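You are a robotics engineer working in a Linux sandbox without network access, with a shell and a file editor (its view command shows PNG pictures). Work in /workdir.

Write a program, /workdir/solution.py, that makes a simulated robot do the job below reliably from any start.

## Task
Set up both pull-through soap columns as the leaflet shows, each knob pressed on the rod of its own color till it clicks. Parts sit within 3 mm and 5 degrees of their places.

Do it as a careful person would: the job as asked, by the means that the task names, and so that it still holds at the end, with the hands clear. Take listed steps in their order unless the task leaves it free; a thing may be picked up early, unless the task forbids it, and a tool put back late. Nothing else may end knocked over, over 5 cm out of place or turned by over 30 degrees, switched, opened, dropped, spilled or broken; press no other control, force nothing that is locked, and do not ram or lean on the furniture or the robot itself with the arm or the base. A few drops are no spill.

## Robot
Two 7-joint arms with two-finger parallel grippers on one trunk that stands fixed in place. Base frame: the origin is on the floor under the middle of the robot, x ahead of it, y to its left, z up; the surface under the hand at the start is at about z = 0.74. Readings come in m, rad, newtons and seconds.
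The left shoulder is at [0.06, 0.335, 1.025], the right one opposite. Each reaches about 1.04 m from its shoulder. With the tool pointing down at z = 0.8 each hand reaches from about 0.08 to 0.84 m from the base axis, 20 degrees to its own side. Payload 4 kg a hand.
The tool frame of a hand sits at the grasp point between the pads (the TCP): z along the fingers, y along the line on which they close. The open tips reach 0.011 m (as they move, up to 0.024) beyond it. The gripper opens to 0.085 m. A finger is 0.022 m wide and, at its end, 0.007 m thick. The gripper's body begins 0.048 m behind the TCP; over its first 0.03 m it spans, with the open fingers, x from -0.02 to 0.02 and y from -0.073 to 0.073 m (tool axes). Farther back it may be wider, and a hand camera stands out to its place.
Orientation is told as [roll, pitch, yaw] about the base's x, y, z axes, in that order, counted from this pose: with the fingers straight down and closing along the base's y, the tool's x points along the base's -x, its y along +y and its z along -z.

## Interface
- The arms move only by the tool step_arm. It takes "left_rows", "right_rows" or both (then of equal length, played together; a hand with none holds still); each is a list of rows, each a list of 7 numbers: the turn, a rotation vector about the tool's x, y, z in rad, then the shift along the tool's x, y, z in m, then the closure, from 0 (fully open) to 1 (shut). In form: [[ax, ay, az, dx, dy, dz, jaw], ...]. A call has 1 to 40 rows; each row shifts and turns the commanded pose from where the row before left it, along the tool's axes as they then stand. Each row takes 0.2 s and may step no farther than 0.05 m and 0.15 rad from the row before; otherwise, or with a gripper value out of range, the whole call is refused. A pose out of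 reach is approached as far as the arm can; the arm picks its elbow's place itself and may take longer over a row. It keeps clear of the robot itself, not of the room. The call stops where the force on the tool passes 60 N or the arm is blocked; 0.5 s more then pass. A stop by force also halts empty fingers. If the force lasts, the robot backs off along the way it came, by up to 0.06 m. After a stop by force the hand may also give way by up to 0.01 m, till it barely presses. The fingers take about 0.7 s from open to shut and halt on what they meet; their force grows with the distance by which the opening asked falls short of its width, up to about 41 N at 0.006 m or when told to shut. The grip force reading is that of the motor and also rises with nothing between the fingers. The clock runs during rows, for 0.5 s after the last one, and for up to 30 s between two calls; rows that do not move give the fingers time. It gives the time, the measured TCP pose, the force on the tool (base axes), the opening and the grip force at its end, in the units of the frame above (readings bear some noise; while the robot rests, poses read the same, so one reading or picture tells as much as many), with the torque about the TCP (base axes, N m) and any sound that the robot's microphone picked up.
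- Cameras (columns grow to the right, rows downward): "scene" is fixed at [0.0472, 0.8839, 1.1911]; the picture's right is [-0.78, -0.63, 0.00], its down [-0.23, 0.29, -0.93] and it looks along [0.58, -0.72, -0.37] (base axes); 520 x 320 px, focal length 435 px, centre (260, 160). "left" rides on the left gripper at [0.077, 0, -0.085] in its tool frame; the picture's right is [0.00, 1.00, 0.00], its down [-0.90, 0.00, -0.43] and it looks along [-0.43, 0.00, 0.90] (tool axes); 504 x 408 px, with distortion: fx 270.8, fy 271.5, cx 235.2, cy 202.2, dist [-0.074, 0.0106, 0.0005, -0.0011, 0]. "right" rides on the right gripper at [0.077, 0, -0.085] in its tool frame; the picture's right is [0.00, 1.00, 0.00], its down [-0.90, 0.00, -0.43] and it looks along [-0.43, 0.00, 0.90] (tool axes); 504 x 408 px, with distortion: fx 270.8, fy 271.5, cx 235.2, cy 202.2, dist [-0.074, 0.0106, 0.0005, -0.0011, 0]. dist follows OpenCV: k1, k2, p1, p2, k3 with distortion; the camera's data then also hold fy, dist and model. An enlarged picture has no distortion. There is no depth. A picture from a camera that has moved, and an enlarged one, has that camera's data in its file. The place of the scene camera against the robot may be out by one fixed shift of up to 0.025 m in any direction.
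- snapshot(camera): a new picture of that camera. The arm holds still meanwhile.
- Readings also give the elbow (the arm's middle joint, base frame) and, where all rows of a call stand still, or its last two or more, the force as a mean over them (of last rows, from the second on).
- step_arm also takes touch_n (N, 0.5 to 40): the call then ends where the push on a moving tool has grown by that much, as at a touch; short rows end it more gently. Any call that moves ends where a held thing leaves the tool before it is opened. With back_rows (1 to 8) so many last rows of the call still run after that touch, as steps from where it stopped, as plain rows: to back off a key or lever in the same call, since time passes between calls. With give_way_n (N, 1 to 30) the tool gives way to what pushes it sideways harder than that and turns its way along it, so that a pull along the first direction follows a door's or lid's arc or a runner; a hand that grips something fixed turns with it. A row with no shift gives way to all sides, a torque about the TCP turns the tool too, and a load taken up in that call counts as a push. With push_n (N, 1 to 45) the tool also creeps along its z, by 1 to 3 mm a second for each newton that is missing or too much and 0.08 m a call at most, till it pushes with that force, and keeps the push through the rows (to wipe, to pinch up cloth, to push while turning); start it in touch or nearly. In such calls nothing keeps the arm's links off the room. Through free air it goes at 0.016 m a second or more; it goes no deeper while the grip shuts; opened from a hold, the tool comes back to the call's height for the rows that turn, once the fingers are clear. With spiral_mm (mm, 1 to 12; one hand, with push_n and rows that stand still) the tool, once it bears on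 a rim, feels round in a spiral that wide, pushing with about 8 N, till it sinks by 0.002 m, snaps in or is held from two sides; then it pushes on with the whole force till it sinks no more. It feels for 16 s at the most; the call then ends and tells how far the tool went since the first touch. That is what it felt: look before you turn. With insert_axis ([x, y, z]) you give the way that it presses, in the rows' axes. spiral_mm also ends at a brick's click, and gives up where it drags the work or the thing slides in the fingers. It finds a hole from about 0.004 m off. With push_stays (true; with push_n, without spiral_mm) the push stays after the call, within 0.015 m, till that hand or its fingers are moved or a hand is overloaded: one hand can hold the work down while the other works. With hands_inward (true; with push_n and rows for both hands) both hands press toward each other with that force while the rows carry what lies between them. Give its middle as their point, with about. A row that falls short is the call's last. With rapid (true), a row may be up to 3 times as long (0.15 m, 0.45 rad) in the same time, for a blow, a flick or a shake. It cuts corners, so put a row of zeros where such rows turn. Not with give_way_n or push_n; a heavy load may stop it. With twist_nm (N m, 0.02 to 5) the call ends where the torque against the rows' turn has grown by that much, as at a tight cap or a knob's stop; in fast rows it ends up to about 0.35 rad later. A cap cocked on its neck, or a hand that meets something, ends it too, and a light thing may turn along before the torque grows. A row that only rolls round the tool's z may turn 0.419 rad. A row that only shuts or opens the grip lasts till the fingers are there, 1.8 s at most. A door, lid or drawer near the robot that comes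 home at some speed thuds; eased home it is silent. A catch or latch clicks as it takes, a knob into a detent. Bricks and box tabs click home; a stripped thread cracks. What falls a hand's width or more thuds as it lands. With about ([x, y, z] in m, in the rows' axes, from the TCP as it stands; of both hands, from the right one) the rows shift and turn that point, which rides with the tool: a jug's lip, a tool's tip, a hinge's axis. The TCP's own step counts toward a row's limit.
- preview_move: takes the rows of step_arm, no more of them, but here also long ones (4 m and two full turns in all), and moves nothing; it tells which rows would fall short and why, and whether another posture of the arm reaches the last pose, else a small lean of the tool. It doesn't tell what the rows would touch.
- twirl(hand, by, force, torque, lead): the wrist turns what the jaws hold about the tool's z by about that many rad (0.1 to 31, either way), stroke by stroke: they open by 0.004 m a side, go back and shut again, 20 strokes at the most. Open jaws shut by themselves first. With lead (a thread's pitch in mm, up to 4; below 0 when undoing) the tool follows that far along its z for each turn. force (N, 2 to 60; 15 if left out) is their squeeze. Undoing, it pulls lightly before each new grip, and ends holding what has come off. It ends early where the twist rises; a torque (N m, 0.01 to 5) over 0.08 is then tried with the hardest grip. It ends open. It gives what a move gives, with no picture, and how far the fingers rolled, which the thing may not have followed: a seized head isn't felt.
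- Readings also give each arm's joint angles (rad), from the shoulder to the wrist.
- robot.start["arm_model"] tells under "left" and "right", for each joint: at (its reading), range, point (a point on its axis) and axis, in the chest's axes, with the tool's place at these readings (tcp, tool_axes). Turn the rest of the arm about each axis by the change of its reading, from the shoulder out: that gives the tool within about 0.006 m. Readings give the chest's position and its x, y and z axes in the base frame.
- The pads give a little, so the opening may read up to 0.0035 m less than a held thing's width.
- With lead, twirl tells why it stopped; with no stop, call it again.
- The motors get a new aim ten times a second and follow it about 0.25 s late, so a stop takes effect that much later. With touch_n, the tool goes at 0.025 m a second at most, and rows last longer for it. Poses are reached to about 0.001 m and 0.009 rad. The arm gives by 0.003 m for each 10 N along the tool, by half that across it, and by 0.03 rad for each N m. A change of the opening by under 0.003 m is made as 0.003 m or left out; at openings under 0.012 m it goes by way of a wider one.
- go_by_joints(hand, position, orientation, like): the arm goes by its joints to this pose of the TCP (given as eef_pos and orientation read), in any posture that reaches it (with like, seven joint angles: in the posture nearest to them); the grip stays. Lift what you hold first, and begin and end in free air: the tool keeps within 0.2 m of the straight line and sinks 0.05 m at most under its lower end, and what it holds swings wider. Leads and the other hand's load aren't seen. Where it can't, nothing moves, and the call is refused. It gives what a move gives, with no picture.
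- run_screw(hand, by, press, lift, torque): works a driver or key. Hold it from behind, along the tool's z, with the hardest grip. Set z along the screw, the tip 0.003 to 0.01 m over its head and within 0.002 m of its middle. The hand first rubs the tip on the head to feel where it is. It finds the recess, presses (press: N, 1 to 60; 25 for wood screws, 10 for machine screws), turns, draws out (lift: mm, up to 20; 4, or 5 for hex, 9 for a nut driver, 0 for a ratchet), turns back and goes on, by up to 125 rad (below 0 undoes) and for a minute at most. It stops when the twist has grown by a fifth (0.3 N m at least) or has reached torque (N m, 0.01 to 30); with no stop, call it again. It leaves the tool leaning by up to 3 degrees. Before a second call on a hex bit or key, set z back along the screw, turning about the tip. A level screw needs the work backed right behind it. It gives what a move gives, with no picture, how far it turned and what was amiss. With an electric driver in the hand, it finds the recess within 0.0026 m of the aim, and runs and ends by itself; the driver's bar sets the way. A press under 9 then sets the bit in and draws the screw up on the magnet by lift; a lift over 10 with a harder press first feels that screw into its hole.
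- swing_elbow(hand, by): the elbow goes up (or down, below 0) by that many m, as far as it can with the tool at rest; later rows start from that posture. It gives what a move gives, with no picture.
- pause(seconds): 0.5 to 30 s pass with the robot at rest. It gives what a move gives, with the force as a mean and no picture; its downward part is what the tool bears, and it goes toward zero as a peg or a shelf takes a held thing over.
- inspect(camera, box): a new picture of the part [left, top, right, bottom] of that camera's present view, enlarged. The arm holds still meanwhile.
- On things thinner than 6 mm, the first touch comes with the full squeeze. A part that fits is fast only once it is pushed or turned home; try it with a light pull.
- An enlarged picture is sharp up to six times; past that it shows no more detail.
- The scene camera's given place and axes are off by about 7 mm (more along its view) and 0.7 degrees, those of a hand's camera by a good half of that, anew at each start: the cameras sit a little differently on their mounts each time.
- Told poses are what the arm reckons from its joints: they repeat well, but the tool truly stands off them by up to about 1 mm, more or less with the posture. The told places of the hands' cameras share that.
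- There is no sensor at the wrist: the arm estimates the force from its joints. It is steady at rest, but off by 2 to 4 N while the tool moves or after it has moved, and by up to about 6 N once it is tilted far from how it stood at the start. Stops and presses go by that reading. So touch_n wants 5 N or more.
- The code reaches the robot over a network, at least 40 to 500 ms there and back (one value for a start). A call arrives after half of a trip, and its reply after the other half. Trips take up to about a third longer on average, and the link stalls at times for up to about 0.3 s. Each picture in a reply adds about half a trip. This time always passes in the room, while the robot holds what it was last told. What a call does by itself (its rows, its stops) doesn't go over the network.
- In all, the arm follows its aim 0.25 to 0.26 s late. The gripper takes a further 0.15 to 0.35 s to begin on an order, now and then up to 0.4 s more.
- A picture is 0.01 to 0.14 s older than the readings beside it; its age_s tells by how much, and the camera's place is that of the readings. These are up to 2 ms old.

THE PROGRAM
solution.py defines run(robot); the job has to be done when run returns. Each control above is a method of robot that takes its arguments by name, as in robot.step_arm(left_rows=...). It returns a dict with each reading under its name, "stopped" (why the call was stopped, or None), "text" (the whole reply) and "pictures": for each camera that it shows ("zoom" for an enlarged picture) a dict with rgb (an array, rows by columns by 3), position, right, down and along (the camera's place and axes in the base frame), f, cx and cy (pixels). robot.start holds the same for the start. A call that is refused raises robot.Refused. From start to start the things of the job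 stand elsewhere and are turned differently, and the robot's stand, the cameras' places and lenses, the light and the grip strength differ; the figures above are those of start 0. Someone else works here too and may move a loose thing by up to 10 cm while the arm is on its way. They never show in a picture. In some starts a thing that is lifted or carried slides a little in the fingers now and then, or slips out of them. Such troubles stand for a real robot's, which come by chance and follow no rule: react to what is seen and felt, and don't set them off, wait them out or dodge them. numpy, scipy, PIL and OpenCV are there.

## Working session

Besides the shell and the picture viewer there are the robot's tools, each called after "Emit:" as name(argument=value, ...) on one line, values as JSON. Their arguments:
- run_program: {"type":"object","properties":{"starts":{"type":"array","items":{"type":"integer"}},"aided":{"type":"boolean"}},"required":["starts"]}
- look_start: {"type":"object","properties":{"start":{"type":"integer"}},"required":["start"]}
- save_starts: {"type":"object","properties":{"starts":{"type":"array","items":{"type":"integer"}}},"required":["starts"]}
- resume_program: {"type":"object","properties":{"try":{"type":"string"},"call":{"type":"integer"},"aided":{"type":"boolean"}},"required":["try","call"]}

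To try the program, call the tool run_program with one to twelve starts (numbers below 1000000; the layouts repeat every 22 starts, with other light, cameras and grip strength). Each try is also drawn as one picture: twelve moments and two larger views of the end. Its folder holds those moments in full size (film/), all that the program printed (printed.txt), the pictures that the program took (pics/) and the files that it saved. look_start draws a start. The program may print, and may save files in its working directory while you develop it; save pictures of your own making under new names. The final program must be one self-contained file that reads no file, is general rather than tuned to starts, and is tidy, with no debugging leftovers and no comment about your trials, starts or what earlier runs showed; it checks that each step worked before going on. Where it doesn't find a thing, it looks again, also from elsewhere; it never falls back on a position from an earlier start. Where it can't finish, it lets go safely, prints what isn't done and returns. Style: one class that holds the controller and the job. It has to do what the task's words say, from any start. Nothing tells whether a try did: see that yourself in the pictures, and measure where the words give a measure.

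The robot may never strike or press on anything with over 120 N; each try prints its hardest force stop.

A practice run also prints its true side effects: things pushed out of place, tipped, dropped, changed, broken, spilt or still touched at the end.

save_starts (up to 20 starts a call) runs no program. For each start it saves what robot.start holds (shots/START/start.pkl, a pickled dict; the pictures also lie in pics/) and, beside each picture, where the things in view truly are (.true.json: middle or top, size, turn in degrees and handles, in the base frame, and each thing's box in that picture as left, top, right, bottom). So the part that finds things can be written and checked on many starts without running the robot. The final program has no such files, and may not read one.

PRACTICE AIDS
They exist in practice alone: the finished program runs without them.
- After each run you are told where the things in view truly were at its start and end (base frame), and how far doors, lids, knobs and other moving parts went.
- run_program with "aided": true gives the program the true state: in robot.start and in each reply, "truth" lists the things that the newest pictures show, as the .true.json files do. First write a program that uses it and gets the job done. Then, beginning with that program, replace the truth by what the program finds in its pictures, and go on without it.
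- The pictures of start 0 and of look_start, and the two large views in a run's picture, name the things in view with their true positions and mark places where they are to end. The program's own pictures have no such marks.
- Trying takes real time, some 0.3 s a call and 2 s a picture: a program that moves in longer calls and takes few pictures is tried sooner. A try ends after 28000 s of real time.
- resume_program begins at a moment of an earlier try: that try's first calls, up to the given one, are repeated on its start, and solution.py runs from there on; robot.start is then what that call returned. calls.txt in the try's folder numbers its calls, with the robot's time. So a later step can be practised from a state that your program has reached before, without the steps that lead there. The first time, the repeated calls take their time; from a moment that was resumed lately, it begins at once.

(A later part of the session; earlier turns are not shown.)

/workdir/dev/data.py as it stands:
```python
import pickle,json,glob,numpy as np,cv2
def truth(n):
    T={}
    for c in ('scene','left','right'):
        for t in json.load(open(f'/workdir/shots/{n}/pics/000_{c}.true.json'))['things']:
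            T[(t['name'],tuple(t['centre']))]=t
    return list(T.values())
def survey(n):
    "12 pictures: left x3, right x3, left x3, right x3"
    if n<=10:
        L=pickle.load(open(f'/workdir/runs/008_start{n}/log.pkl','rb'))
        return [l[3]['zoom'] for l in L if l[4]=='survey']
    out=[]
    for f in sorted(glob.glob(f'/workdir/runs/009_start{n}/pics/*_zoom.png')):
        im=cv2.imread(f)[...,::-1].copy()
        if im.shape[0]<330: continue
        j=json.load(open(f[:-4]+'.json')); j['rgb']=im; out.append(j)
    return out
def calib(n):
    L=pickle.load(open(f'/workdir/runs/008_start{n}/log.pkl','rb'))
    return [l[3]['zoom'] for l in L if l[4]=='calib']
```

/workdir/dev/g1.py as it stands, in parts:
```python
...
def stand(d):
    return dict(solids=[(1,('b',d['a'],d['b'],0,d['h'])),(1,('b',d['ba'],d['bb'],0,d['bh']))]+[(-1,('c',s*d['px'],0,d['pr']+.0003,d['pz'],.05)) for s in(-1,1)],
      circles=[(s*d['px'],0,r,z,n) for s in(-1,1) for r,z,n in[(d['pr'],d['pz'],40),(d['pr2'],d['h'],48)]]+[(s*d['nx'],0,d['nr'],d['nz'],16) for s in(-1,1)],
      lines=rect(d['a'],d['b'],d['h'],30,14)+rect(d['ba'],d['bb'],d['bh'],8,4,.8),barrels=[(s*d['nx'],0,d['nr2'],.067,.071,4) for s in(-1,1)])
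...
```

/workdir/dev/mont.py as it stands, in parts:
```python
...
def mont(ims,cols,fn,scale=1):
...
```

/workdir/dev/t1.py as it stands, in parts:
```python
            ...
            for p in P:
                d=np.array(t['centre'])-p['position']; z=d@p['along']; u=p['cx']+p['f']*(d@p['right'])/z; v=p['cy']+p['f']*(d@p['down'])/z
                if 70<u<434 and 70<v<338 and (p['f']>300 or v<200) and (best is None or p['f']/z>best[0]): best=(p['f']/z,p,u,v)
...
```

View /workdir/dev/m.png

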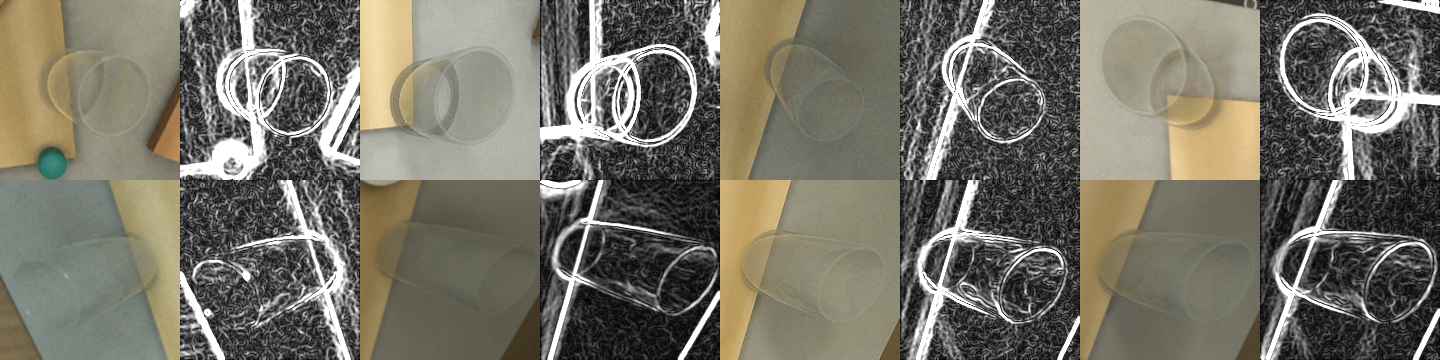

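```bash
cd /workdir && cat > dev/t2.py <<'E'
import sys; sys.path.insert(0,'dev')
from data import *; from mont import mont
def pr(p,X):
    d=np.array(X)-p['position']; z=d@p['along']; return np.stack([p['cx']+p['f']*(d@p['right'])/z,p['cy']+p['f']*(d@p['down'])/z],-1)
plot=np.full((800,1100,3),30,np.uint8); S={}
for n in range(22):
    P=survey(n); T=truth(n)
    for h in (0,1):
        V=P[3*h:3*h+3]+P[6+3*h:9+3*h]
        g=np.stack(np.meshgrid(np.arange(.35,.7,.005),np.arange(-.55,.55,.005)),-1).reshape(-1,2); g=np.c_[g,np.full(len(g),.74)]
        px=[]
        for p in V:
            u=pr(p,g).astype(int); ok=(u[:,0]>0)&(u[:,0]<504)&(u[:,1]>0)&(u[:,1]<(230 if p['f']<300 else 408)); px.append(p['rgb'][u[ok,1],u[ok,0]])
        px=np.vstack(px).astype(float); sat=(px.max(1)-px.min(1))/(px.max(1)+1)
        gray=np.median(px[(sat<.28)&(px.max(1)>50)],0); S.setdefault('gray',[]).append(gray)
        for t in T:
            k=t['name'].replace('left ','').replace('right ','')
            if 'tube' in k or 'leaflet' in k: continue
            for p in V:
                c=np.array(t['centre']); 
                if 'rod' in k and 'guide' not in k: c[2]=.748
                u=pr(p,c)
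                if not(20<u[0]<484 and 20<u[1]<(200 if p['f']<300 else 380)): continue
                r=dict(stand=.04,board=.09,yoke=.008,cup=.018,knob=.007,rod=.016,guide=.024)[k.split()[-1]]*p['f']/np.linalg.norm(c-p['position'])
                m=np.zeros((408,504),np.uint8); cv2.circle(m,tuple(map(int,u)),int(r),1,-1)
                q=p['rgb'][m[:p['rgb'].shape[0],:p['rgb'].shape[1]]>0].astype(float); L=np.log((q+4)/(gray+4))
                f=np.c_[L[:,0]-L[:,1],L[:,1]-L[:,2],L.max(1)]
                if 'pink' in k: f=f[f[:,1]<.15]
                if 'teal' in k: f=f[f[:,0]<-.15]
                if 'guide' in k: f=f[f[:,2]>np.median(f[:,2])-1e-6]
                if 'yoke' in k: f=f[f[:,2]<=np.median(f[:,2])]
                if len(f)<5: continue
                S.setdefault(k,[]).append(np.median(f,0))
                for a,col in list(zip(f,q))[::max(1,len(f)//12)] if 0 else []: pass
for k,v in S.items():
    v=np.array(v); print(f'{k:22s}',len(v),*[np.percentile(v[:,i],[1,10,50,90,99]).round(2) for i in range(3)])
E
python dev/t2.py
```

```text
gray                   44 [115.45 132.2  153.   183.8  230.52] [114.16 132.9  149.5  177.7  224.52] [100.44 121.3  135.   166.1  197.55]
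column stand           88 [0.26 0.27 0.3  0.36 0.4 ] [0.29 0.32 0.37 0.51 0.58] [-0.31 -0.24 -0.06  0.06  0.13]
double ring yoke       50 [-0.01 -0.    0.    0.01  0.02] [-0.06 -0.04 -0.01 -0.    0.01] [-1.11 -1.03 -0.79 -0.64 -0.52]
end cup                116 [0.41 0.52 0.57 0.62 0.65] [0.37 0.4  0.52 0.66 0.83] [-0.07 -0.    0.12  0.24  0.31]
pink disc rod          73 [0.3  0.34 0.44 0.53 0.59] [-0.18 -0.14 -0.1  -0.07 -0.05] [-0.1  -0.04  0.09  0.18  0.21]
spoked rod guide       105 [-0.06 -0.01  0.01  0.02  0.02] [-0.16 -0.01  0.02  0.03  0.05] [0.06 0.21 0.34 0.45 0.55]
column parts board     166 [-0.02  0.12  0.13  0.14  0.15] [0.13 0.23 0.25 0.28 0.29] [0.   0.12 0.21 0.3  0.38]
teal disc rod          70 [-0.72 -0.65 -0.54 -0.37 -0.29] [-0.07 -0.03 -0.01  0.01  0.02] [-0.7  -0.45 -0.27 -0.17 -0.03]
pink knob              62 [0.36 0.49 0.58 0.63 0.69] [-0.24 -0.21 -0.19 -0.16 -0.13] [-0.08 -0.01  0.29  0.39  0.48]
teal knob              62 [-1.   -0.92 -0.81 -0.7  -0.63] [-0.11 -0.04 -0.02  0.    0.06] [-0.41 -0.19 -0.05  0.07  0.15]
```

```bash
cd /workdir && python -c "
import sys; sys.path.insert(0,'dev')
from data import *; from mont import mont
L=pickle.load(open('runs/006_start15/log.pkl','rb'))
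P=[l[3]['zoom'] for l in L if l[0]=='inspect']; print(len(P),[round(p['f']) for p in P])
L=pickle.load(open('runs/007_start3/log.pkl','rb'))
Q=[l[3]['zoom'] for l in L if l[0]=='inspect']; print([(l[0]) for l in L])
mont([p['rgb'] for p in P+Q][:20],5,'dev/m.png',.6)
print([t for t in truth(15) if 'knob' in t['name']])
"
```

```text
14 [243, 1620, 1544, 1618, 1549, 1618, 1566, 1620, 1548, 363, 363, 363, 363, 363]
['step_arm', 'step_arm', 'step_arm', 'step_arm', 'step_arm', 'step_arm', 'step_arm', 'step_arm', 'step_arm', 'step_arm', 'step_arm', 'step_arm', 'step_arm', 'step_arm', 'step_arm', 'step_arm', 'step_arm', 'step_arm', 'step_arm', 'step_arm', 'step_arm', 'step_arm', 'step_arm', 'step_arm', 'step_arm', 'step_arm', 'step_arm', 'step_arm', 'step_arm', 'step_arm', 'step_arm', 'inspect', 'step_arm', 'step_arm', 'step_arm', 'step_arm', 'step_arm', 'step_arm', 'step_arm', 'step_arm', 'step_arm', 'inspect', 'inspect', 'inspect']
[{'name': 'pink knob', 'centre': [0.687, -0.386, 0.752], 'size': [0.025, 0.025, 0.022], 'yaw': -22.0, 'tilt': 98, 'foot_top_z': [0.733, 0.771], 'box': [141, 243, 160, 263]}, {'name': 'teal knob', 'centre': [0.632, -0.284, 0.757], 'size': [0.025, 0.025, 0.022], 'yaw': -180.0, 'tilt': 0, 'foot_top_z': [0.746, 0.768], 'box': [207, 210, 226, 231]}]
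```

View /workdir/dev/m.png

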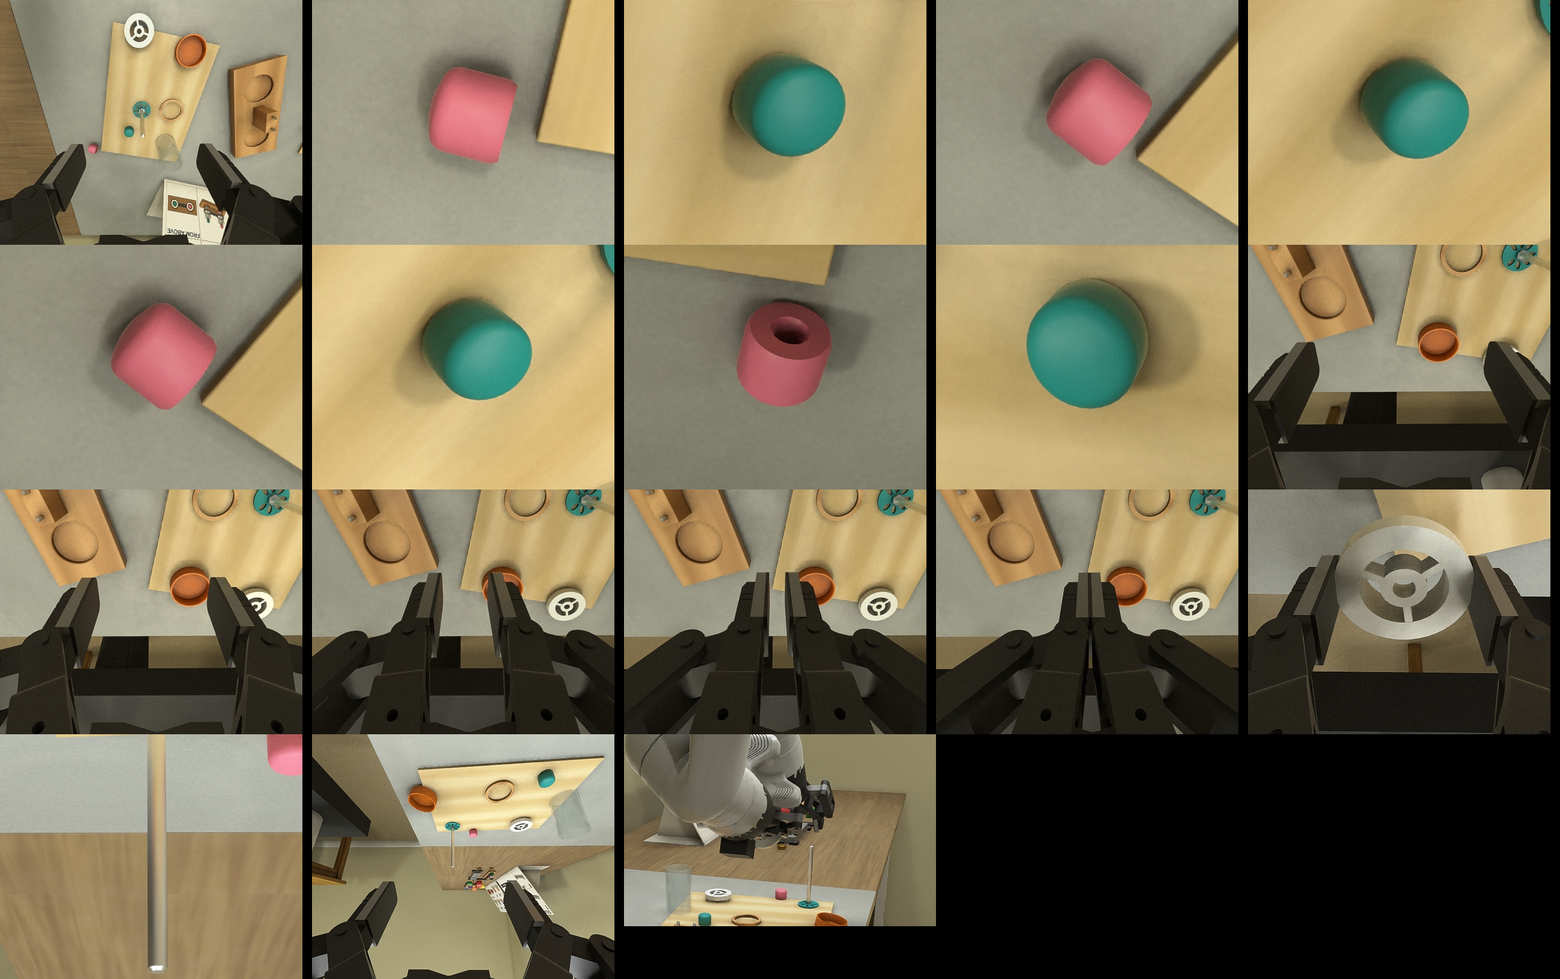

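```bash
cd /workdir && mkdir -p src && cat > src/a_vision.py <<'E'
"""Sets up the two pull-through soap columns in the order that the leaflet shows.

Every thing on the table is a small model that is fitted to the edges and colours
in the pictures of the hand cameras. The cameras are calibrated on the stand. Each
part is measured before it is gripped, in the grip, and again where it has been put.
"""
import itertools
from types import SimpleNamespace as Record

import cv2
import numpy as np
from scipy.optimize import least_squares
from scipy.spatial.transform import Rotation

MM = 1e-3
TABLE = 0.74
UP = np.array([0.0, 0.0, 1.0])

# The plan of the table: the corner of the first cell, the cell's size and the cell count.
PLAN_CORNER = np.array([0.14, -0.68])
CELL = 2 * MM
PLAN_SIZE = (440, 680)


# ---------------------------------------------------------------- geometry

def rotation(vector):
    return Rotation.from_rotvec(vector).as_matrix()


def rotation_vector(matrix):
    return Rotation.from_matrix(matrix).as_rotvec()


def unit(vectors):
    return vectors / (np.linalg.norm(vectors, axis=-1, keepdims=True) + 1e-12)


def frame(axes=np.eye(3), origin=(0, 0, 0)):
    pose = np.eye(4)
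    pose[:3, :3], pose[:3, 3] = axes, origin
    return pose


def inverse(pose):
    return frame(pose[:3, :3].T, -pose[:3, :3].T @ pose[:3, 3])


def apply(pose, points):
    return np.asarray(points) @ pose[:3, :3].T + pose[:3, 3]


def shifted(pose, shift):
    return frame(pose[:3, :3], pose[:3, 3] + shift)


def nudged(pose, step, pivot):
    """The pose shifted by step[:3] and turned by step[3:] about the pivot."""
    turn = rotation(step[3:])
    return frame(turn @ pose[:3, :3], turn @ (pose[:3, 3] - pivot) + pivot + step[:3])


def swing(start, end):
    """The rotation vector that takes one direction to another by the shortest way."""
    axis = np.cross(start, end)
    return unit(axis) * np.arctan2(np.linalg.norm(axis), np.dot(start, end))


def tilt_of(pose):
    return np.arccos(np.clip(pose[2, 2], -1, 1))


def heading_of(pose):
    return np.arctan2(pose[1, 0], pose[0, 0])


def wrapped(angle, period=2 * np.pi):
    return (angle + period / 2) % period - period / 2


def ramp(value, zero, one):
    return np.clip((value - zero) / (one - zero), 0, 1)


# ---------------------------------------------------------------- models, in mm

def disc(radius, low, high, x=0):
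    return x, 0, radius, radius, low, high, 1


def block(half_x, half_y, low, high, x=0, y=0):
    return x, y, half_x, half_y, low, high, 0


def circle(radius, z, x=0, count=16):
    angle = np.arange(count) * 2 * np.pi / count
    return np.stack([x + radius * np.cos(angle), radius * np.sin(angle), np.full(count, z)], 1)


def lattice(xs, ys, zs):
    return np.array(list(itertools.product(xs, ys, zs)), float)


def rectangle(half_x, half_y, z, share=0.92):
    a, b = half_x * share, half_y * share
    return ([((-a, s * half_y, z), (a, s * half_y, z)) for s in (-1, 1)]
            + [((s * half_x, -b, z), (s * half_x, b, z)) for s in (-1, 1)])


def corners(solid):
    """The points whose hull is the solid."""
    x, y, half_x, half_y, low, high, is_round = solid
    if is_round:
        return np.vstack([circle(half_x, z, x, 24) for z in (low, high)])
    return lattice((x - half_x, x + half_x), (y - half_y, y + half_y), (low, high))


def model(solids, holes=(), rims=(), lines=(), barrels=(), dome=(), marks=(), spacing=3.0, **facts):
    """A shape: its solids less its holes, the edges that it shows, and marks that bear its colour.

    A rim is (x, radius, z), a barrel (x, radius, low, high) and the dome a profile of (radius, z).
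    """
    points, tangents = [np.zeros((0, 3))], [np.zeros((0, 3))]
    for x, radius, z in rims:
        ring = circle(radius, z, x, max(10, round(2 * np.pi * radius / spacing)))
        points.append(ring)
        tangents.append(np.cross(UP, ring - [x, 0, z]))
    for start, end in np.reshape(lines, (-1, 2, 3)):
        points.append(np.linspace(start, end, max(3, round(np.linalg.norm(end - start) / spacing))))
        tangents.append(np.tile(end - start, (len(points[-1]), 1)))
    to_metres = np.array([MM] * 6 + [1])
    solids = np.reshape(solids, (-1, 7)) * to_metres
    hull = np.vstack([corners(solid) for solid in solids])
    centre = (hull.min(0) + hull.max(0)) / 2
    return Record(solids=solids, holes=np.reshape(holes, (-1, 7)) * to_metres, hull=hull, centre=centre,
                  size=np.linalg.norm(hull - centre, axis=1).max(), spacing=spacing * MM,
                  points=np.vstack(points) * MM, tangents=unit(np.vstack(tangents)),
                  barrels=np.reshape(barrels, (-1, 4)) * MM, dome=np.reshape(dome, (-1, 2)) * MM,
                  marks=np.reshape(marks, (-1, 3)) * MM, **facts)


def both(*rows):
    """Rows that begin with an x, each at that x and at its mirror image."""
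    return [(side * row[0], *row[1:]) for row in rows for side in (-1, 1)]


def fingertip(opening):
    """How far the fingers reach beyond the TCP at this opening, in m."""
    return np.sqrt(0.057 ** 2 - (opening / 2 - 0.0058) ** 2) - 0.0326


def finger_solids(opening):
    tip, inner = fingertip(opening) / MM, opening / MM / 2
    return [block(half_x, (outer - start) / 2, tip - back, tip - front, y=side * (inner + (outer + start) / 2))
            for half_x, start, outer, front, back in ((11, 0, 7.5, 0, 18), (12, 0, 18, 18, 38), (19, -4, 31, 38, 68))
            for side in (-1, 1)] + [block(21, 50 + inner * 0.55, -95, -48)]


DOME = [(12.5 * np.cos(a) ** 0.75, 15.5 + 6.5 * np.sin(a) ** 0.75) for a in np.linspace(0, np.pi / 2, 40)]

# level: the height of the edges by which a thing is first found. is_round: a turn about its axis is no change.
SHAPES = {
    'stand': model([block(119.7, 51.8, 0, 24), block(24, 10.5, 24, 66), *both(disc(3, 66, 75, 14))],
                   holes=both(disc(30.2, 18, 40, 64)), rims=both((64, 29.7, 18), (64, 31.64, 24), (14, 1.8, 75)),
                   lines=rectangle(119.45, 51.6, 24) + rectangle(23.8, 10.3, 65.6, 0.8), spacing=4,
                   marks=lattice(np.linspace(-110, 110, 12), np.linspace(-42, 42, 5), [20]),
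                   level=24, is_round=False),
    'board': model([block(110, 155, 0, 6)], lines=rectangle(110, 155, 6), spacing=10,
                   marks=lattice(np.linspace(-100, 100, 9), np.linspace(-145, 145, 12), [6]),
                   level=6, is_round=False),
    'ring': model([disc(29, 0, 6)], holes=[disc(23, -1, 7)], rims=[(0, 29, 6), (0, 23, 6), (0, 29, 0), (0, 23, 0)],
                  marks=circle(26, 5, count=32), level=9, is_round=True),
    'leaflet': model([block(96.5 - x / 2, 210, 0, (x + 12) * 1.98, x / 2) for x in range(0, 133, 11)],
                     lines=[((-96.5, -200, 1), (-96.5, 200, 1)), ((37.5, -200, 265), (37.5, 200, 265)),
                            *[((-96.5, y, 1), (37.5, y, 265)) for y in (-210, 210)]], spacing=10,
                     marks=[(-96.5 + 0.506 * z, y, z) for z in (3, 10) for y in range(-200, 201, 10)],
                     level=3, is_round=False),
    'cup': model([disc(29.7, 0, 20)], holes=[disc(26.5, 4, 21)], barrels=[(0, 29.7, 3, 18)],
                 rims=[(0, 29.7, 20), (0, 29.7, 1.1), (0, 27.68, 20), (0, 26.5, 4)],
                 marks=np.vstack([circle(24, 10, count=24), circle(12, 10, count=12)]), level=20, is_round=True),
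    'yoke': model([block(38, 12.05, 0, 8.8), *both(disc(34, 0, 8.8, 64))],
                  holes=both(disc(26.9, -1, 10, 64), disc(3.6, -1, 10, 14)),
                  rims=both((64, 34, 8.5), (64, 34, 0.3), (64, 28, 8.8), (64, 26.9, 0), (14, 4.67, 8.8), (14, 3.6, 0)),
                  lines=[((-29, y, z), (29, y, z)) for y in (-12.05, 12.05) for z in (0.3, 8.5)],
                  marks=np.vstack([circle(30.5, 6, -64, 24), circle(30.5, 6, 64, 24),
                                   lattice(range(-28, 29, 8), (-8, 8), [6])]), level=9, is_round=False),
    'tube': model([disc(25.8, 0, 90)], holes=[disc(23.4, -1, 91)], barrels=[(0, 25.8, 4, 86)],
                  rims=[(0, 25.8, 90), (0, 23.4, 90), (0, 25.8, 0), (0, 23.4, 0)], level=90, is_round=True),
    'rod': model([disc(22.1, 0, 2.5), disc(4, 2.5, 125)], rims=[(0, 22.1, 2.5), (0, 22.1, 0), (0, 2.7, 126)],
                 barrels=[(0, 4, 12, 123)], marks=circle(19, 2, count=24), level=3, is_round=True),
    'guide': model([disc(28, 6, 15), disc(23, 0, 6)], holes=[disc(18, -1, 16)], barrels=[(0, 28, 7, 14)],
                   rims=[(0, 28, 15), (0, 28, 6), (0, 18, 15), (0, 9.5, 15), (0, 4.6, 15), (0, 23, 0), (0, 18, 0)],
                   marks=circle(23, 11, count=24), level=15, is_round=True),
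    'knob': model([disc(12.5, 0, 17), disc(9, 17, 21.5)], holes=[disc(6, -1, 3)], rims=[(0, 12.5, 0), (0, 6, 0)],
                  barrels=[(0, 12.5, 1.5, 15)], dome=DOME, spacing=2,
                  marks=np.vstack([circle(8.5, 4, count=10), circle(8.5, 15, count=10)]), level=14, is_round=True),
}


def new_thing(kind, colour, pose=None, shape=None):
    return Record(kind=kind, colour=colour, shape=shape or SHAPES[kind], pose=pose, match=0.0, evidence=0.0)


def moved(thing, pose):
    return Record(**{**vars(thing), 'pose': pose})


def centre_of(thing):
    return apply(thing.pose, thing.shape.centre)


def gap(one, other):
    return np.linalg.norm(centre_of(one) - centre_of(other))


def hides(shape, points, eye, margin):
    """Which points the shape, grown by the margin, hides from the eye; all in the shape's own frame."""
    reach = np.linalg.norm(eye - points, axis=1)
    dx, dy, dz = ((eye - points) / reach[:, None] + 1e-9).T

    def slab(start, step, low, high):
        ends = (low - start) / step, (high - start) / step
        return np.minimum(*ends), np.maximum(*ends)

    def passage(solids, grow):
        x, y, half_x, half_y, low, high, is_round = solids.T[..., None]
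        x, y, half_x, half_y = points[:, 0] - x, points[:, 1] - y, half_x + grow, half_y + grow
        (x0, x1), (y0, y1) = slab(x, dx, -half_x, half_x), slab(y, dy, -half_y, half_y)
        z0, z1 = slab(points[:, 2], dz, low - grow, high + grow)
        flat = dx * dx + dy * dy
        middle = -(x * dx + y * dy) / flat
        half = np.sqrt(np.maximum(middle ** 2 - (x * x + y * y - half_x ** 2) / flat, 0))
        return (np.maximum(np.where(is_round, middle - half, np.maximum(x0, y0)), np.maximum(z0, 0)),
                np.minimum(np.where(is_round, middle + half, np.minimum(x1, y1)), np.minimum(z1, reach)))

    enter, leave = passage(shape.solids, margin)
    inside = leave - enter
    if len(shape.holes):
        start, end = passage(shape.holes, -margin)
        inside -= np.maximum(np.minimum(leave[:, None], end) - np.maximum(enter[:, None], start), 0).sum(1)
    return (inside > 0.1 * MM).any(0)


def outline(shape, eye):
    """Points on the shape's edges and silhouettes that the eye sees, and their tangents."""
    points, tangents = [shape.points], [shape.tangents]
    for x, radius, low, high in shape.barrels:
        bearing = np.arctan2(eye[1], eye[0] - x)
        spread = np.arccos(min(1, radius / np.hypot(eye[0] - x, eye[1])))
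        heights = np.linspace(low, high, max(2, round((high - low) / shape.spacing)))
        for angle in (bearing - spread, bearing + spread) if spread > 0.2 else ():
            points.append(lattice([x + radius * np.cos(angle)], [radius * np.sin(angle)], heights))
            tangents.append(np.tile(UP, (len(heights), 1)))
    points, tangents = np.vstack(points), np.vstack(tangents)
    seen = ~hides(shape, points, eye, -0.2 * MM)
    points, tangents = points[seen], tangents[seen]
    if len(shape.dome):
        outward, slope = circle(1, 0, count=48)[:, None], unit(np.gradient(shape.dome, axis=0))
        surface = outward * shape.dome[:, :1] + UP * shape.dome[:, 1:]
        normals = outward * slope[:, 1:] - UP * slope[:, :1]
        facing = ((eye - surface) * normals).sum(2)
        limb = np.nonzero(facing[:, :-1] * facing[:, 1:] < 0)
        points = np.vstack([points, surface[limb]])
        tangents = np.vstack([tangents, unit(np.cross(normals[limb], eye - surface[limb]))])
    return points, tangents


# ---------------------------------------------------------------- pictures

def new_view(picture, hand, blockers):
    """A picture, with the things in it that ride on the hand."""
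    axes = Rotation.from_matrix(np.transpose([picture['right'], picture['down'], picture['along']])).as_matrix()
    told = frame(axes, picture['position'])
    return Record(hand=hand, told=told, camera=told, f=picture['f'], blockers=blockers, gray=None, cache={},
                  middle=np.array([picture['cx'], picture['cy']]) - 0.5,
                  image=cv2.GaussianBlur(np.asarray(picture['rgb'], np.float32), (0, 0), 0.7))


def project(view, points):
    local = apply(inverse(view.camera), points)
    return view.middle + view.f * local[..., :2] / np.maximum(local[..., 2:], 1e-3)


def sample(image, pixels):
    pixels = pixels.astype(np.float32)
    return cv2.remap(image, pixels[..., 0], pixels[..., 1], cv2.INTER_LINEAR, borderMode=cv2.BORDER_REPLICATE)


def in_sight(view, points, others):
    """Which points lie in the picture with none of the other things before them."""
    pixels, eye = project(view, points), view.camera[:3, 3]
    seen = ((pixels > 4) & (pixels < np.array(view.image.shape[1::-1]) - 5)).all(1)
    for other in [*view.blockers, *others]:
        if not seen.any():
            break
        offset = centre_of(other) - eye
        if np.linalg.norm(np.cross(unit(points[seen] - eye), offset), axis=1).min() < other.shape.size + 2 * MM:
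            back = inverse(other.pose)
            margin = {'hand': 1.0, 'board': -1.0, 'ring': -0.5}.get(other.kind, 0.5) * MM
            seen[seen] = ~hides(other.shape, apply(back, points[seen]), apply(back, eye), margin)
    return seen


def tint(image, gray, colour):
    """How much each pixel has the colour, from 0 to 1, judged against the gray of the table."""
    red, green, blue = np.log((image + 4) / (gray.astype(np.float32) + 4)).transpose(2, 0, 1)
    warm, yellow, light = red - green, green - blue, np.maximum(red, green)
    if colour == 'orange':
        return ramp(warm, 0.34, 0.48) * ramp(yellow, 0.1, 0.25)
    if colour == 'brown':
        return ramp(warm, 0.17, 0.24) * ramp(warm, 0.55, 0.42) * ramp(yellow, 0.15, 0.25) * ramp(light, -0.9, -0.5)
    if colour == 'tan':
        return ramp(warm, 0.04, 0.09) * ramp(warm, 0.24, 0.18) * ramp(yellow, 0.1, 0.18) * ramp(light, -0.4, -0.1)
    if colour == 'pink':
        return ramp(warm, 0.15, 0.3) * ramp(yellow, 0.12, 0.0)
    if colour == 'teal':
        return ramp(warm, -0.12, -0.25)
    if colour == 'white':
        return ramp(np.hypot(warm, yellow), 0.2, 0.1) * ramp(light, -0.05, min(0.3, np.log(255 / gray.max())))
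    return ramp(np.hypot(warm, yellow), 0.25, 0.12) * ramp(light, -0.3, -0.6)


def edge_field(image, valid=None):
    """The edges' directions as doubled angles, about 1 long on an edge and near 0 in the grain."""
    gx, gy = cv2.Sobel(image, -1, 1, 0), cv2.Sobel(image, -1, 0, 1)
    tensor = [cv2.transform(a * b, np.ones((1, 3))) for a, b in ((gx, gx), (gy, gy), (gx, gy))]
    xx, yy, xy = (cv2.GaussianBlur(part, (0, 0), 0.8) for part in tensor)
    grain = np.percentile((xx + yy)[::3, ::3] if valid is None else (xx + yy)[valid][::7], 40)
    return np.dstack([xx - yy, 2 * xy]) / (xx + yy + 4 * grain + 4)[..., None].astype(np.float32)


def layer(view, name, blur):
    """The view's edge field or one of its tints, blurred by about that many pixels."""
    key = name, 0 if blur < 1.2 else min(16, 2 ** round(np.log2(blur)))
    if key not in view.cache:
        if key[1]:
            view.cache[key] = cv2.GaussianBlur(layer(view, name, 0), (0, 0), key[1])
        else:
            view.cache[key] = edge_field(view.image) if name == 'edges' else tint(view.image, view.gray, name)
    return view.cache[key]


# ---------------------------------------------------------------- fitting a model to pictures

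def trace(thing, view, others):
    """Where the thing's edges and marks lie in the view, and how they move with its pose."""
    eye, axes, pivot = view.camera[:3, 3], view.camera[:3, :3], centre_of(thing)
    points, tangents = outline(thing.shape, apply(inverse(thing.pose), eye))
    count = len(points)
    points = apply(thing.pose, np.vstack([points, thing.shape.marks]))
    seen = in_sight(view, points, others)
    tangents, points = tangents[seen[:count]] @ thing.pose[:3, :3].T, points[seen]
    if len(tangents) < 8:
        return None
    local = (points - eye) @ axes
    by_shift = (axes.T[:2] - (local[:, :2] / local[:, 2:])[..., None] * axes[:, 2]) * (view.f / local[:, 2, None, None])
    along = unit((by_shift[:len(tangents)] @ tangents[..., None])[..., 0])
    normals = along[:, ::-1] * [-1, 1]
    return Record(view=view, pixels=project(view, points), count=len(normals), normals=normals,
                  doubled=np.stack([normals[:, 0] ** 2 - normals[:, 1] ** 2, 2 * normals.prod(1)], 1),
                  motion=np.concatenate([by_shift, np.cross((points - pivot)[:, None], by_shift)], 2),
                  scale=view.f / np.median(local[:, 2]), share=seen[:count].mean())


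def traces(thing, views, others):
    return [found for found in (trace(thing, view, others) for view in views) if found]


def agreement(thing, found, steps, blur):
    """For each small change of the pose: how well the edges agree, and how well the colour does."""
    edges, colours = [], [np.zeros((len(steps), 0))]
    for part in found:
        pixels = part.pixels + (steps @ part.motion.reshape(-1, 6).T).reshape(len(steps), -1, 2)
        field = sample(layer(part.view, 'edges', blur * part.scale), pixels[:, :part.count])
        edges.append(field[..., 0] * part.doubled[:, 0] + field[..., 1] * part.doubled[:, 1])
        if thing.colour and len(part.pixels) > part.count:
            colours.append(sample(layer(part.view, thing.colour, blur * part.scale), pixels[:, part.count:]))
    colours = np.hstack(colours)
    return np.hstack(edges).mean(1), colours.mean(1) if colours.size else np.ones(len(steps))


def freedom(thing, doubt):
    """The pose's doubts (sideways, height, tilt, heading) as columns of steps; a round thing has no spin."""
    sideways, height, tilt, heading = doubt
    turns = thing.pose[:3, :3] * [tilt, tilt, 1e-6 if thing.shape.is_round else heading]
    return np.block([[np.diag([sideways, sideways, height]), np.zeros((3, 3))], [np.zeros((3, 3)), turns]])


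def search(thing, views, others, doubt):
    """The pose near the thing's that agrees best with the pictures, by random steps that grow shorter."""
    random, drift = np.random.default_rng(0), np.zeros(6)
    lever = 0.7 * thing.shape.size
    limits = np.array(doubt)[[0, 0, 1, 2, 2, 3]] * [1, 1, 1, lever, lever, 0 if thing.shape.is_round else lever]
    stride = max(limits[0], min(limits.max(), 2 * limits[0]))
    while stride > 0.5 * MM:
        found, basis = traces(thing, views, others), freedom(thing, doubt)
        if not found:
            break
        best = np.zeros(6)
        for share in (1, 0.6):
            trials = random.normal(size=(300, 6)) * np.minimum(1, stride * share / (limits + 1e-9))
            trials = best + np.vstack([np.zeros(6), trials])
            edges, colours = agreement(thing, found, trials @ basis.T, 0.45 * stride)
            best = trials[np.argmax(edges + 0.3 * colours - 0.004 * ((drift + trials) ** 2).sum(1))]
        thing, drift, stride = moved(thing, nudged(thing.pose, basis @ best, centre_of(thing))), drift + best, stride * 0.62
    return thing


def edge_offsets(part, reach):
    """How far along its normal each point's edge lies in the picture, in pixels, and which have one."""
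    steps = np.arange(-reach - 1, reach + 1.01, 0.5)
    normals, line = part.normals[:, None], part.pixels[:part.count, None]
    profile = sum(sample(part.view.image, line + normals * steps[:, None] + side * normals[..., ::-1] * [-1, 1])
                  for side in (-1.5, 0, 1.5)) / 3
    slope = np.linalg.norm(profile[:, 2:] - profile[:, :-2], axis=2)
    before, here, after = slope[:, :-2], slope[:, 1:-1], slope[:, 2:]
    merit = ((here > before) & (here >= after) & (here > 2)) * np.sqrt(here) * np.exp(-2 * (steps[2:-2] / reach) ** 2)
    peak = np.arange(part.count), merit.argmax(1)
    fine = 0.25 * (before - after)[peak] / np.minimum((before - 2 * here + after)[peak], -1e-6)
    return steps[2:-2][peak[1]] + np.clip(fine, -0.5, 0.5), merit[peak] > 0


def refine(thing, views, others, doubt):
    """The pose by least squares on the edges, with how well it then agrees with the pictures."""
    drift = np.zeros(6)
    for reach in np.array([1.6, 1.2, 0.9, 0.7, 0.5, 0.5]) * MM:
        found, basis = traces(thing, views, others), freedom(thing, doubt)
        if not found:
            break
        rows, offsets, widths = [], [], []
        for part in found:
            pixels = max(2.0, np.round(reach * part.scale))
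            offset, valid = edge_offsets(part, pixels)
            rows.append((part.normals[:, None] @ part.motion[:part.count])[valid, 0] @ basis)
            offsets.append(offset[valid])
            widths.append(np.full(valid.sum(), max(0.6, pixels / 4)))
        rows, offsets, widths, step = np.vstack(rows), np.hstack(offsets), np.hstack(widths), np.zeros(6)
        for _ in range(4):
            weighted = rows.T / (widths ** 2 + (offsets - rows @ step) ** 2)
            step = np.linalg.solve(weighted @ rows + np.eye(6), weighted @ offsets - drift)
        thing, drift = moved(thing, nudged(thing.pose, basis @ step, centre_of(thing))), drift + step
    return judged(thing, views, others)


def judged(thing, views, others):
    """The thing with its match (1 is perfect) and with the evidence for it, which grows with what is seen."""
    thing, found = moved(thing, thing.pose), traces(thing, views, others)
    thing.match, thing.evidence = 0.0, 0.0
    if found:
        edges, colours = agreement(thing, found, np.zeros((1, 6)), 0)
        thing.match = edges[0] * (1 if thing.colour == 'white' else ramp(colours[0], 0.05, 0.4))
        thing.evidence = (thing.match - 0.3) * sum(part.count for part in found)
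    return thing


def fit(thing, views, others, doubt):
    return refine(search(thing, views, others, doubt), views, others, doubt)


# ---------------------------------------------------------------- searching the table

def to_cells(points):
    return (np.asarray(points)[..., :2] - PLAN_CORNER) / CELL


def table_plan(views, height, others):
    """Each view as seen from straight above on the plane at that height, with the cells that it shows."""
    plans, coarse = [], 5
    cells = lattice(np.arange(2, PLAN_SIZE[0], coarse), np.arange(2, PLAN_SIZE[1], coarse), [0])
    points = cells * CELL + [*PLAN_CORNER, height]
    for view in views:
        valid = in_sight(view, points, others).reshape(PLAN_SIZE[0] // coarse, -1)
        valid = np.kron(cv2.erode(valid.astype(np.uint8), np.ones((2, 2))), np.ones((coarse, coarse))) > 0
        if valid.sum() > 1000:
            square = np.float32([[0, 0], [0, 1], [1, 1], [1, 0]]) * 20 + np.argwhere(valid).mean(0)
            pixels = project(view, np.c_[square * CELL + PLAN_CORNER, np.full(4, height)])
            warp = cv2.getPerspectiveTransform(np.float32(pixels), np.float32(square[:, ::-1]))
            plans.append((view, cv2.warpPerspective(view.image, warp, PLAN_SIZE[::-1]), valid))
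    return plans


def table_gray(views):
    """The colour of the bare table top in these views."""
    pixels = np.vstack([image[100:280][valid[100:280]][::5] for _, image, valid in table_plan(views, TABLE, [])])
    neutral = (np.ptp(pixels, axis=1) < 0.28 * pixels.max(1)) & (pixels.max(1) > 50)
    return np.median(pixels[neutral], 0)


def candidates(thing, attitudes, views, others, count):
    """The likeliest poses of the thing anywhere on the table, each with one of the given attitudes."""
    shape, upright = thing.shape, attitudes[0][2, 2] > 0.9
    foot = TABLE + (3 * MM if thing.kind in PARTS else 0) - (shape.hull @ attitudes[0][2]).min()
    height = TABLE + shape.level * MM + (foot - TABLE if upright else 0)
    if not upright:
        height = foot + shape.centre @ attitudes[0][2]
    layers, cover = np.zeros((*PLAN_SIZE, 3), np.float32), np.full(PLAN_SIZE, 0.3, np.float32)
    for view, image, valid in table_plan(views, height, others):
        box = np.ix_(valid.any(1), valid.any(0))
        colour = tint(image[box], view.gray, thing.colour) if thing.colour else np.zeros(valid[box].shape)
        layers[box] += np.dstack([edge_field(image[box], valid[box]), colour]) * valid[box][..., None]
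        cover += valid
    layers = cv2.split(cv2.GaussianBlur(layers / cover[..., None], (0, 0), 1))
    half = int(shape.size / CELL) + 10
    best, which = np.full(PLAN_SIZE, -1.0), np.zeros(PLAN_SIZE, int)
    for index, axes in enumerate(attitudes):
        pose, kernel = frame(axes, [0, 0, foot] - axes @ shape.centre * [1, 1, 0]), np.zeros((3, 2 * half + 1, 2 * half + 1))
        points, tangents = outline(shape, apply(inverse(pose), [0, 0, 3]))
        points, tangents, marks = apply(pose, points), tangents @ axes.T, apply(pose, shape.marks)
        near = abs(points[:, 2] - height) < (15 if upright else 30) * MM
        angles = 2 * np.arctan2(-tangents[near, 1], tangents[near, 0])
        for plane, values in zip(kernel, (np.cos(angles), np.sin(angles))):
            np.add.at(plane, tuple(np.rint(points[near, :2] / CELL + half).astype(int).T), values / len(angles))
        if len(marks):
            cells, area = np.rint(marks[:, :2] / CELL + half).astype(np.int32), np.zeros(kernel.shape[1:], np.uint8)
            cv2.fillConvexPoly(area, cv2.convexHull(cells[:, ::-1].copy()), 1)
            around = cv2.dilate(area, np.ones((19, 19))) > cv2.dilate(area, np.ones((11, 11)))
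            np.add.at(kernel[2], tuple(cells.T), 1 / len(cells))
            kernel[2] -= 0.8 * around / around.sum()
        response = sum(cv2.filter2D(plane, -1, part, borderType=cv2.BORDER_CONSTANT) for plane, part in zip(layers, kernel))
        best, which = np.maximum(best, response), np.where(response > best, index, which)
    for other in others:
        if other.kind in PARTS or other.kind == thing.kind:
            cv2.circle(best, np.rint(to_cells(centre_of(other))[::-1]).astype(int), 7, -1, -1)
    poses = []
    for _ in range(count):
        cell = np.unravel_index(best.argmax(), PLAN_SIZE)
        if best[cell] > 0.06:
            axes = attitudes[which[cell]]
            poses.append(frame(axes, [*(PLAN_CORNER + np.array(cell) * CELL), foot] - axes @ shape.centre * [1, 1, 0]))
        cv2.circle(best, cell[::-1], max(8, half // 3), -1, -1)
    return poses


PARTS = ('cup', 'yoke', 'tube', 'rod', 'guide', 'knob')
E
cat > dev/t3.py <<'E'
import sys; sys.path[:0]=['dev','src']
from data import *; from mont import mont
from a_vision import *
# pixel centre convention: register the zoom onto the full picture
for n in (0,3,7):
  P=survey(n)
  for a,b in ((P[6],P[7]),(P[6],P[8]),(P[9],P[11])):
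    for off in (0,.5):
        s=a['f']/b['f']; M=np.float32([[s,0,a['cx']-off-s*(b['cx']-off)],[0,s,a['cy']-off-s*(b['cy']-off)]])
        A=cv2.warpAffine(a['rgb'].astype(np.float32).mean(2),M,(504,408),flags=cv2.WARP_INVERSE_MAP|cv2.INTER_CUBIC); B=cv2.GaussianBlur(b['rgb'].astype(np.float32).mean(2),(0,0),1.2)
        W=np.eye(2,3,dtype=np.float32); m=np.zeros((408,504),np.uint8); m[60:-60,60:-60]=1
        cv2.findTransformECC(B,A,W,cv2.MOTION_TRANSLATION,(3,50,1e-6),m,3); print(off,W[:,2].round(2),end=' | ')
    print(a['f'],a['cx'],a['cy'],b['f'],b['cx'],b['cy'])
E
python dev/t3.py
```

```text
0 [-0.72 -0.46] | 0.5 [-0.33 -0.06] | 242.8 232.2 202.7 435.5 411.7 318.8
0 [-0.33 -0.33] | 0.5 [0.05 0.04] | 242.8 232.2 202.7 431.0 74.2 318.7
0 [-0.08 -0.38] | 0.5 [0.3  0.02] | 242.8 232.2 202.7 431.0 74.2 318.7
0 [0.29 0.01] | 0.5 [0.68 0.41] | 242.8 232.2 202.7 435.5 411.7 318.8
0 [0.41 0.59] | 0.5 [0.8  0.97] | 242.8 232.2 202.7 431.0 74.2 318.7
0 [ 0.05 -0.36] | 0.5 [0.44 0.04] | 242.8 232.2 202.7 431.0 74.2 318.7
0 [0.54 0.62] | 0.5 [0.96 1.02] | 242.8 232.2 202.7 435.5 411.7 318.8
0 [-0.33  1.14] | 0.5 [0.09 1.53] | 242.8 232.2 202.7 431.0 74.2 318.7
0 [-0.26  0.02] | 0.5 [0.13 0.42] | 242.8 232.2 202.7 431.0 74.2 318.7
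```

```bash
cd /workdir && cat > dev/t3.py <<'E'
import sys; sys.path[:0]=['dev','src']
from data import *; from mont import mont
from a_vision import *
R=[]
for n in range(22):
  P=survey(n); row=[]
  for i,j in ((6,7),(6,8),(9,10),(9,11)):
        a,b=P[i],P[j]; off=.5
        s=a['f']/b['f']; M=np.float32([[s,0,a['cx']-off-s*(b['cx']-off)],[0,s,a['cy']-off-s*(b['cy']-off)]])
        A=cv2.warpAffine(a['rgb'].astype(np.float32).mean(2),M,(504,408),flags=cv2.WARP_INVERSE_MAP|cv2.INTER_CUBIC); B=cv2.GaussianBlur(b['rgb'].astype(np.float32).mean(2),(0,0),1.2)
        W=np.eye(2,3,dtype=np.float32); m=np.zeros((408,504),np.uint8); m[30:-30,30:-30]=1
        cv2.findTransformECC(B,A,W,cv2.MOTION_AFFINE,(3,50,1e-6),m,3); row+=[*(W@[252,204,1]-[252,204]),(W[0,0]-1)*1e3,(W[1,1]-1)*1e3]
  R.append(row)
  if n<6: print(np.round(row,2),[P[i]['age_s'] for i in (6,7,8)],P[6]['position']==P[7]['position'],P[6]['f'],P[9]['f'])
print(np.mean(R,0).round(2),np.std(R,0).round(2))
E
python dev/t3.py
```

```text
[-0.32 -0.06  0.81  0.12  0.06  0.03  0.84  1.08 -0.1   0.    1.59 -0.29
  0.36 -0.03 -0.42 -0.31] [0.031, 0.052, 0.037] [False  True False] 242.8 242.8
[-0.26 -0.14  0.66 -0.19  0.24 -0.35  1.78 -1.68  0.05  0.06  1.07  1.35
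  0.28 -0.1   0.15  0.66] [0.043, 0.051, 0.053] [False  True False] 242.8 242.8
[ 0.15 -0.18  0.62  0.81  0.24 -0.22  1.47 -0.74  0.04 -0.02  0.39 -0.17
  0.15 -0.15  0.21  0.37] [0.048, 0.048, 0.025] [ True  True False] 242.8 242.8
[ 0.59  0.33 -1.67 -2.32  0.72  1.13  0.41 -1.47  0.08  0.25  0.97  0.22
  0.44  0.07 -0.04 -0.49] [0.115, 0.138, 0.128] [False  True False] 242.8 242.8
[-0.01  0.1   0.16 -0.68  0.21 -0.08  1.26 -0.05  0.04 -0.    0.72  0.53
  0.34 -0.21  0.38  0.62] [0.017, 0.034, 0.028] [ True  True  True] 242.8 242.8
[ 0.05 -0.07  0.44 -0.14  0.27 -0.29  0.82 -0.24 -0.05  0.06  0.49  0.7
  0.1  -0.23  0.05 -0.98] [0.041, 0.03, 0.03] [ True False  True] 242.8 242.8
[ 0.08  0.31  0.12 -0.25  0.22  0.28  0.54 -0.55 -0.02  0.09  0.9   0.16
  0.25 -0.05  0.25 -0.08] [0.28 0.5  1.13 1.35 0.22 0.59 0.59 0.96 0.07 0.17 0.43 0.58 0.12 0.18
 0.52 0.84]
```

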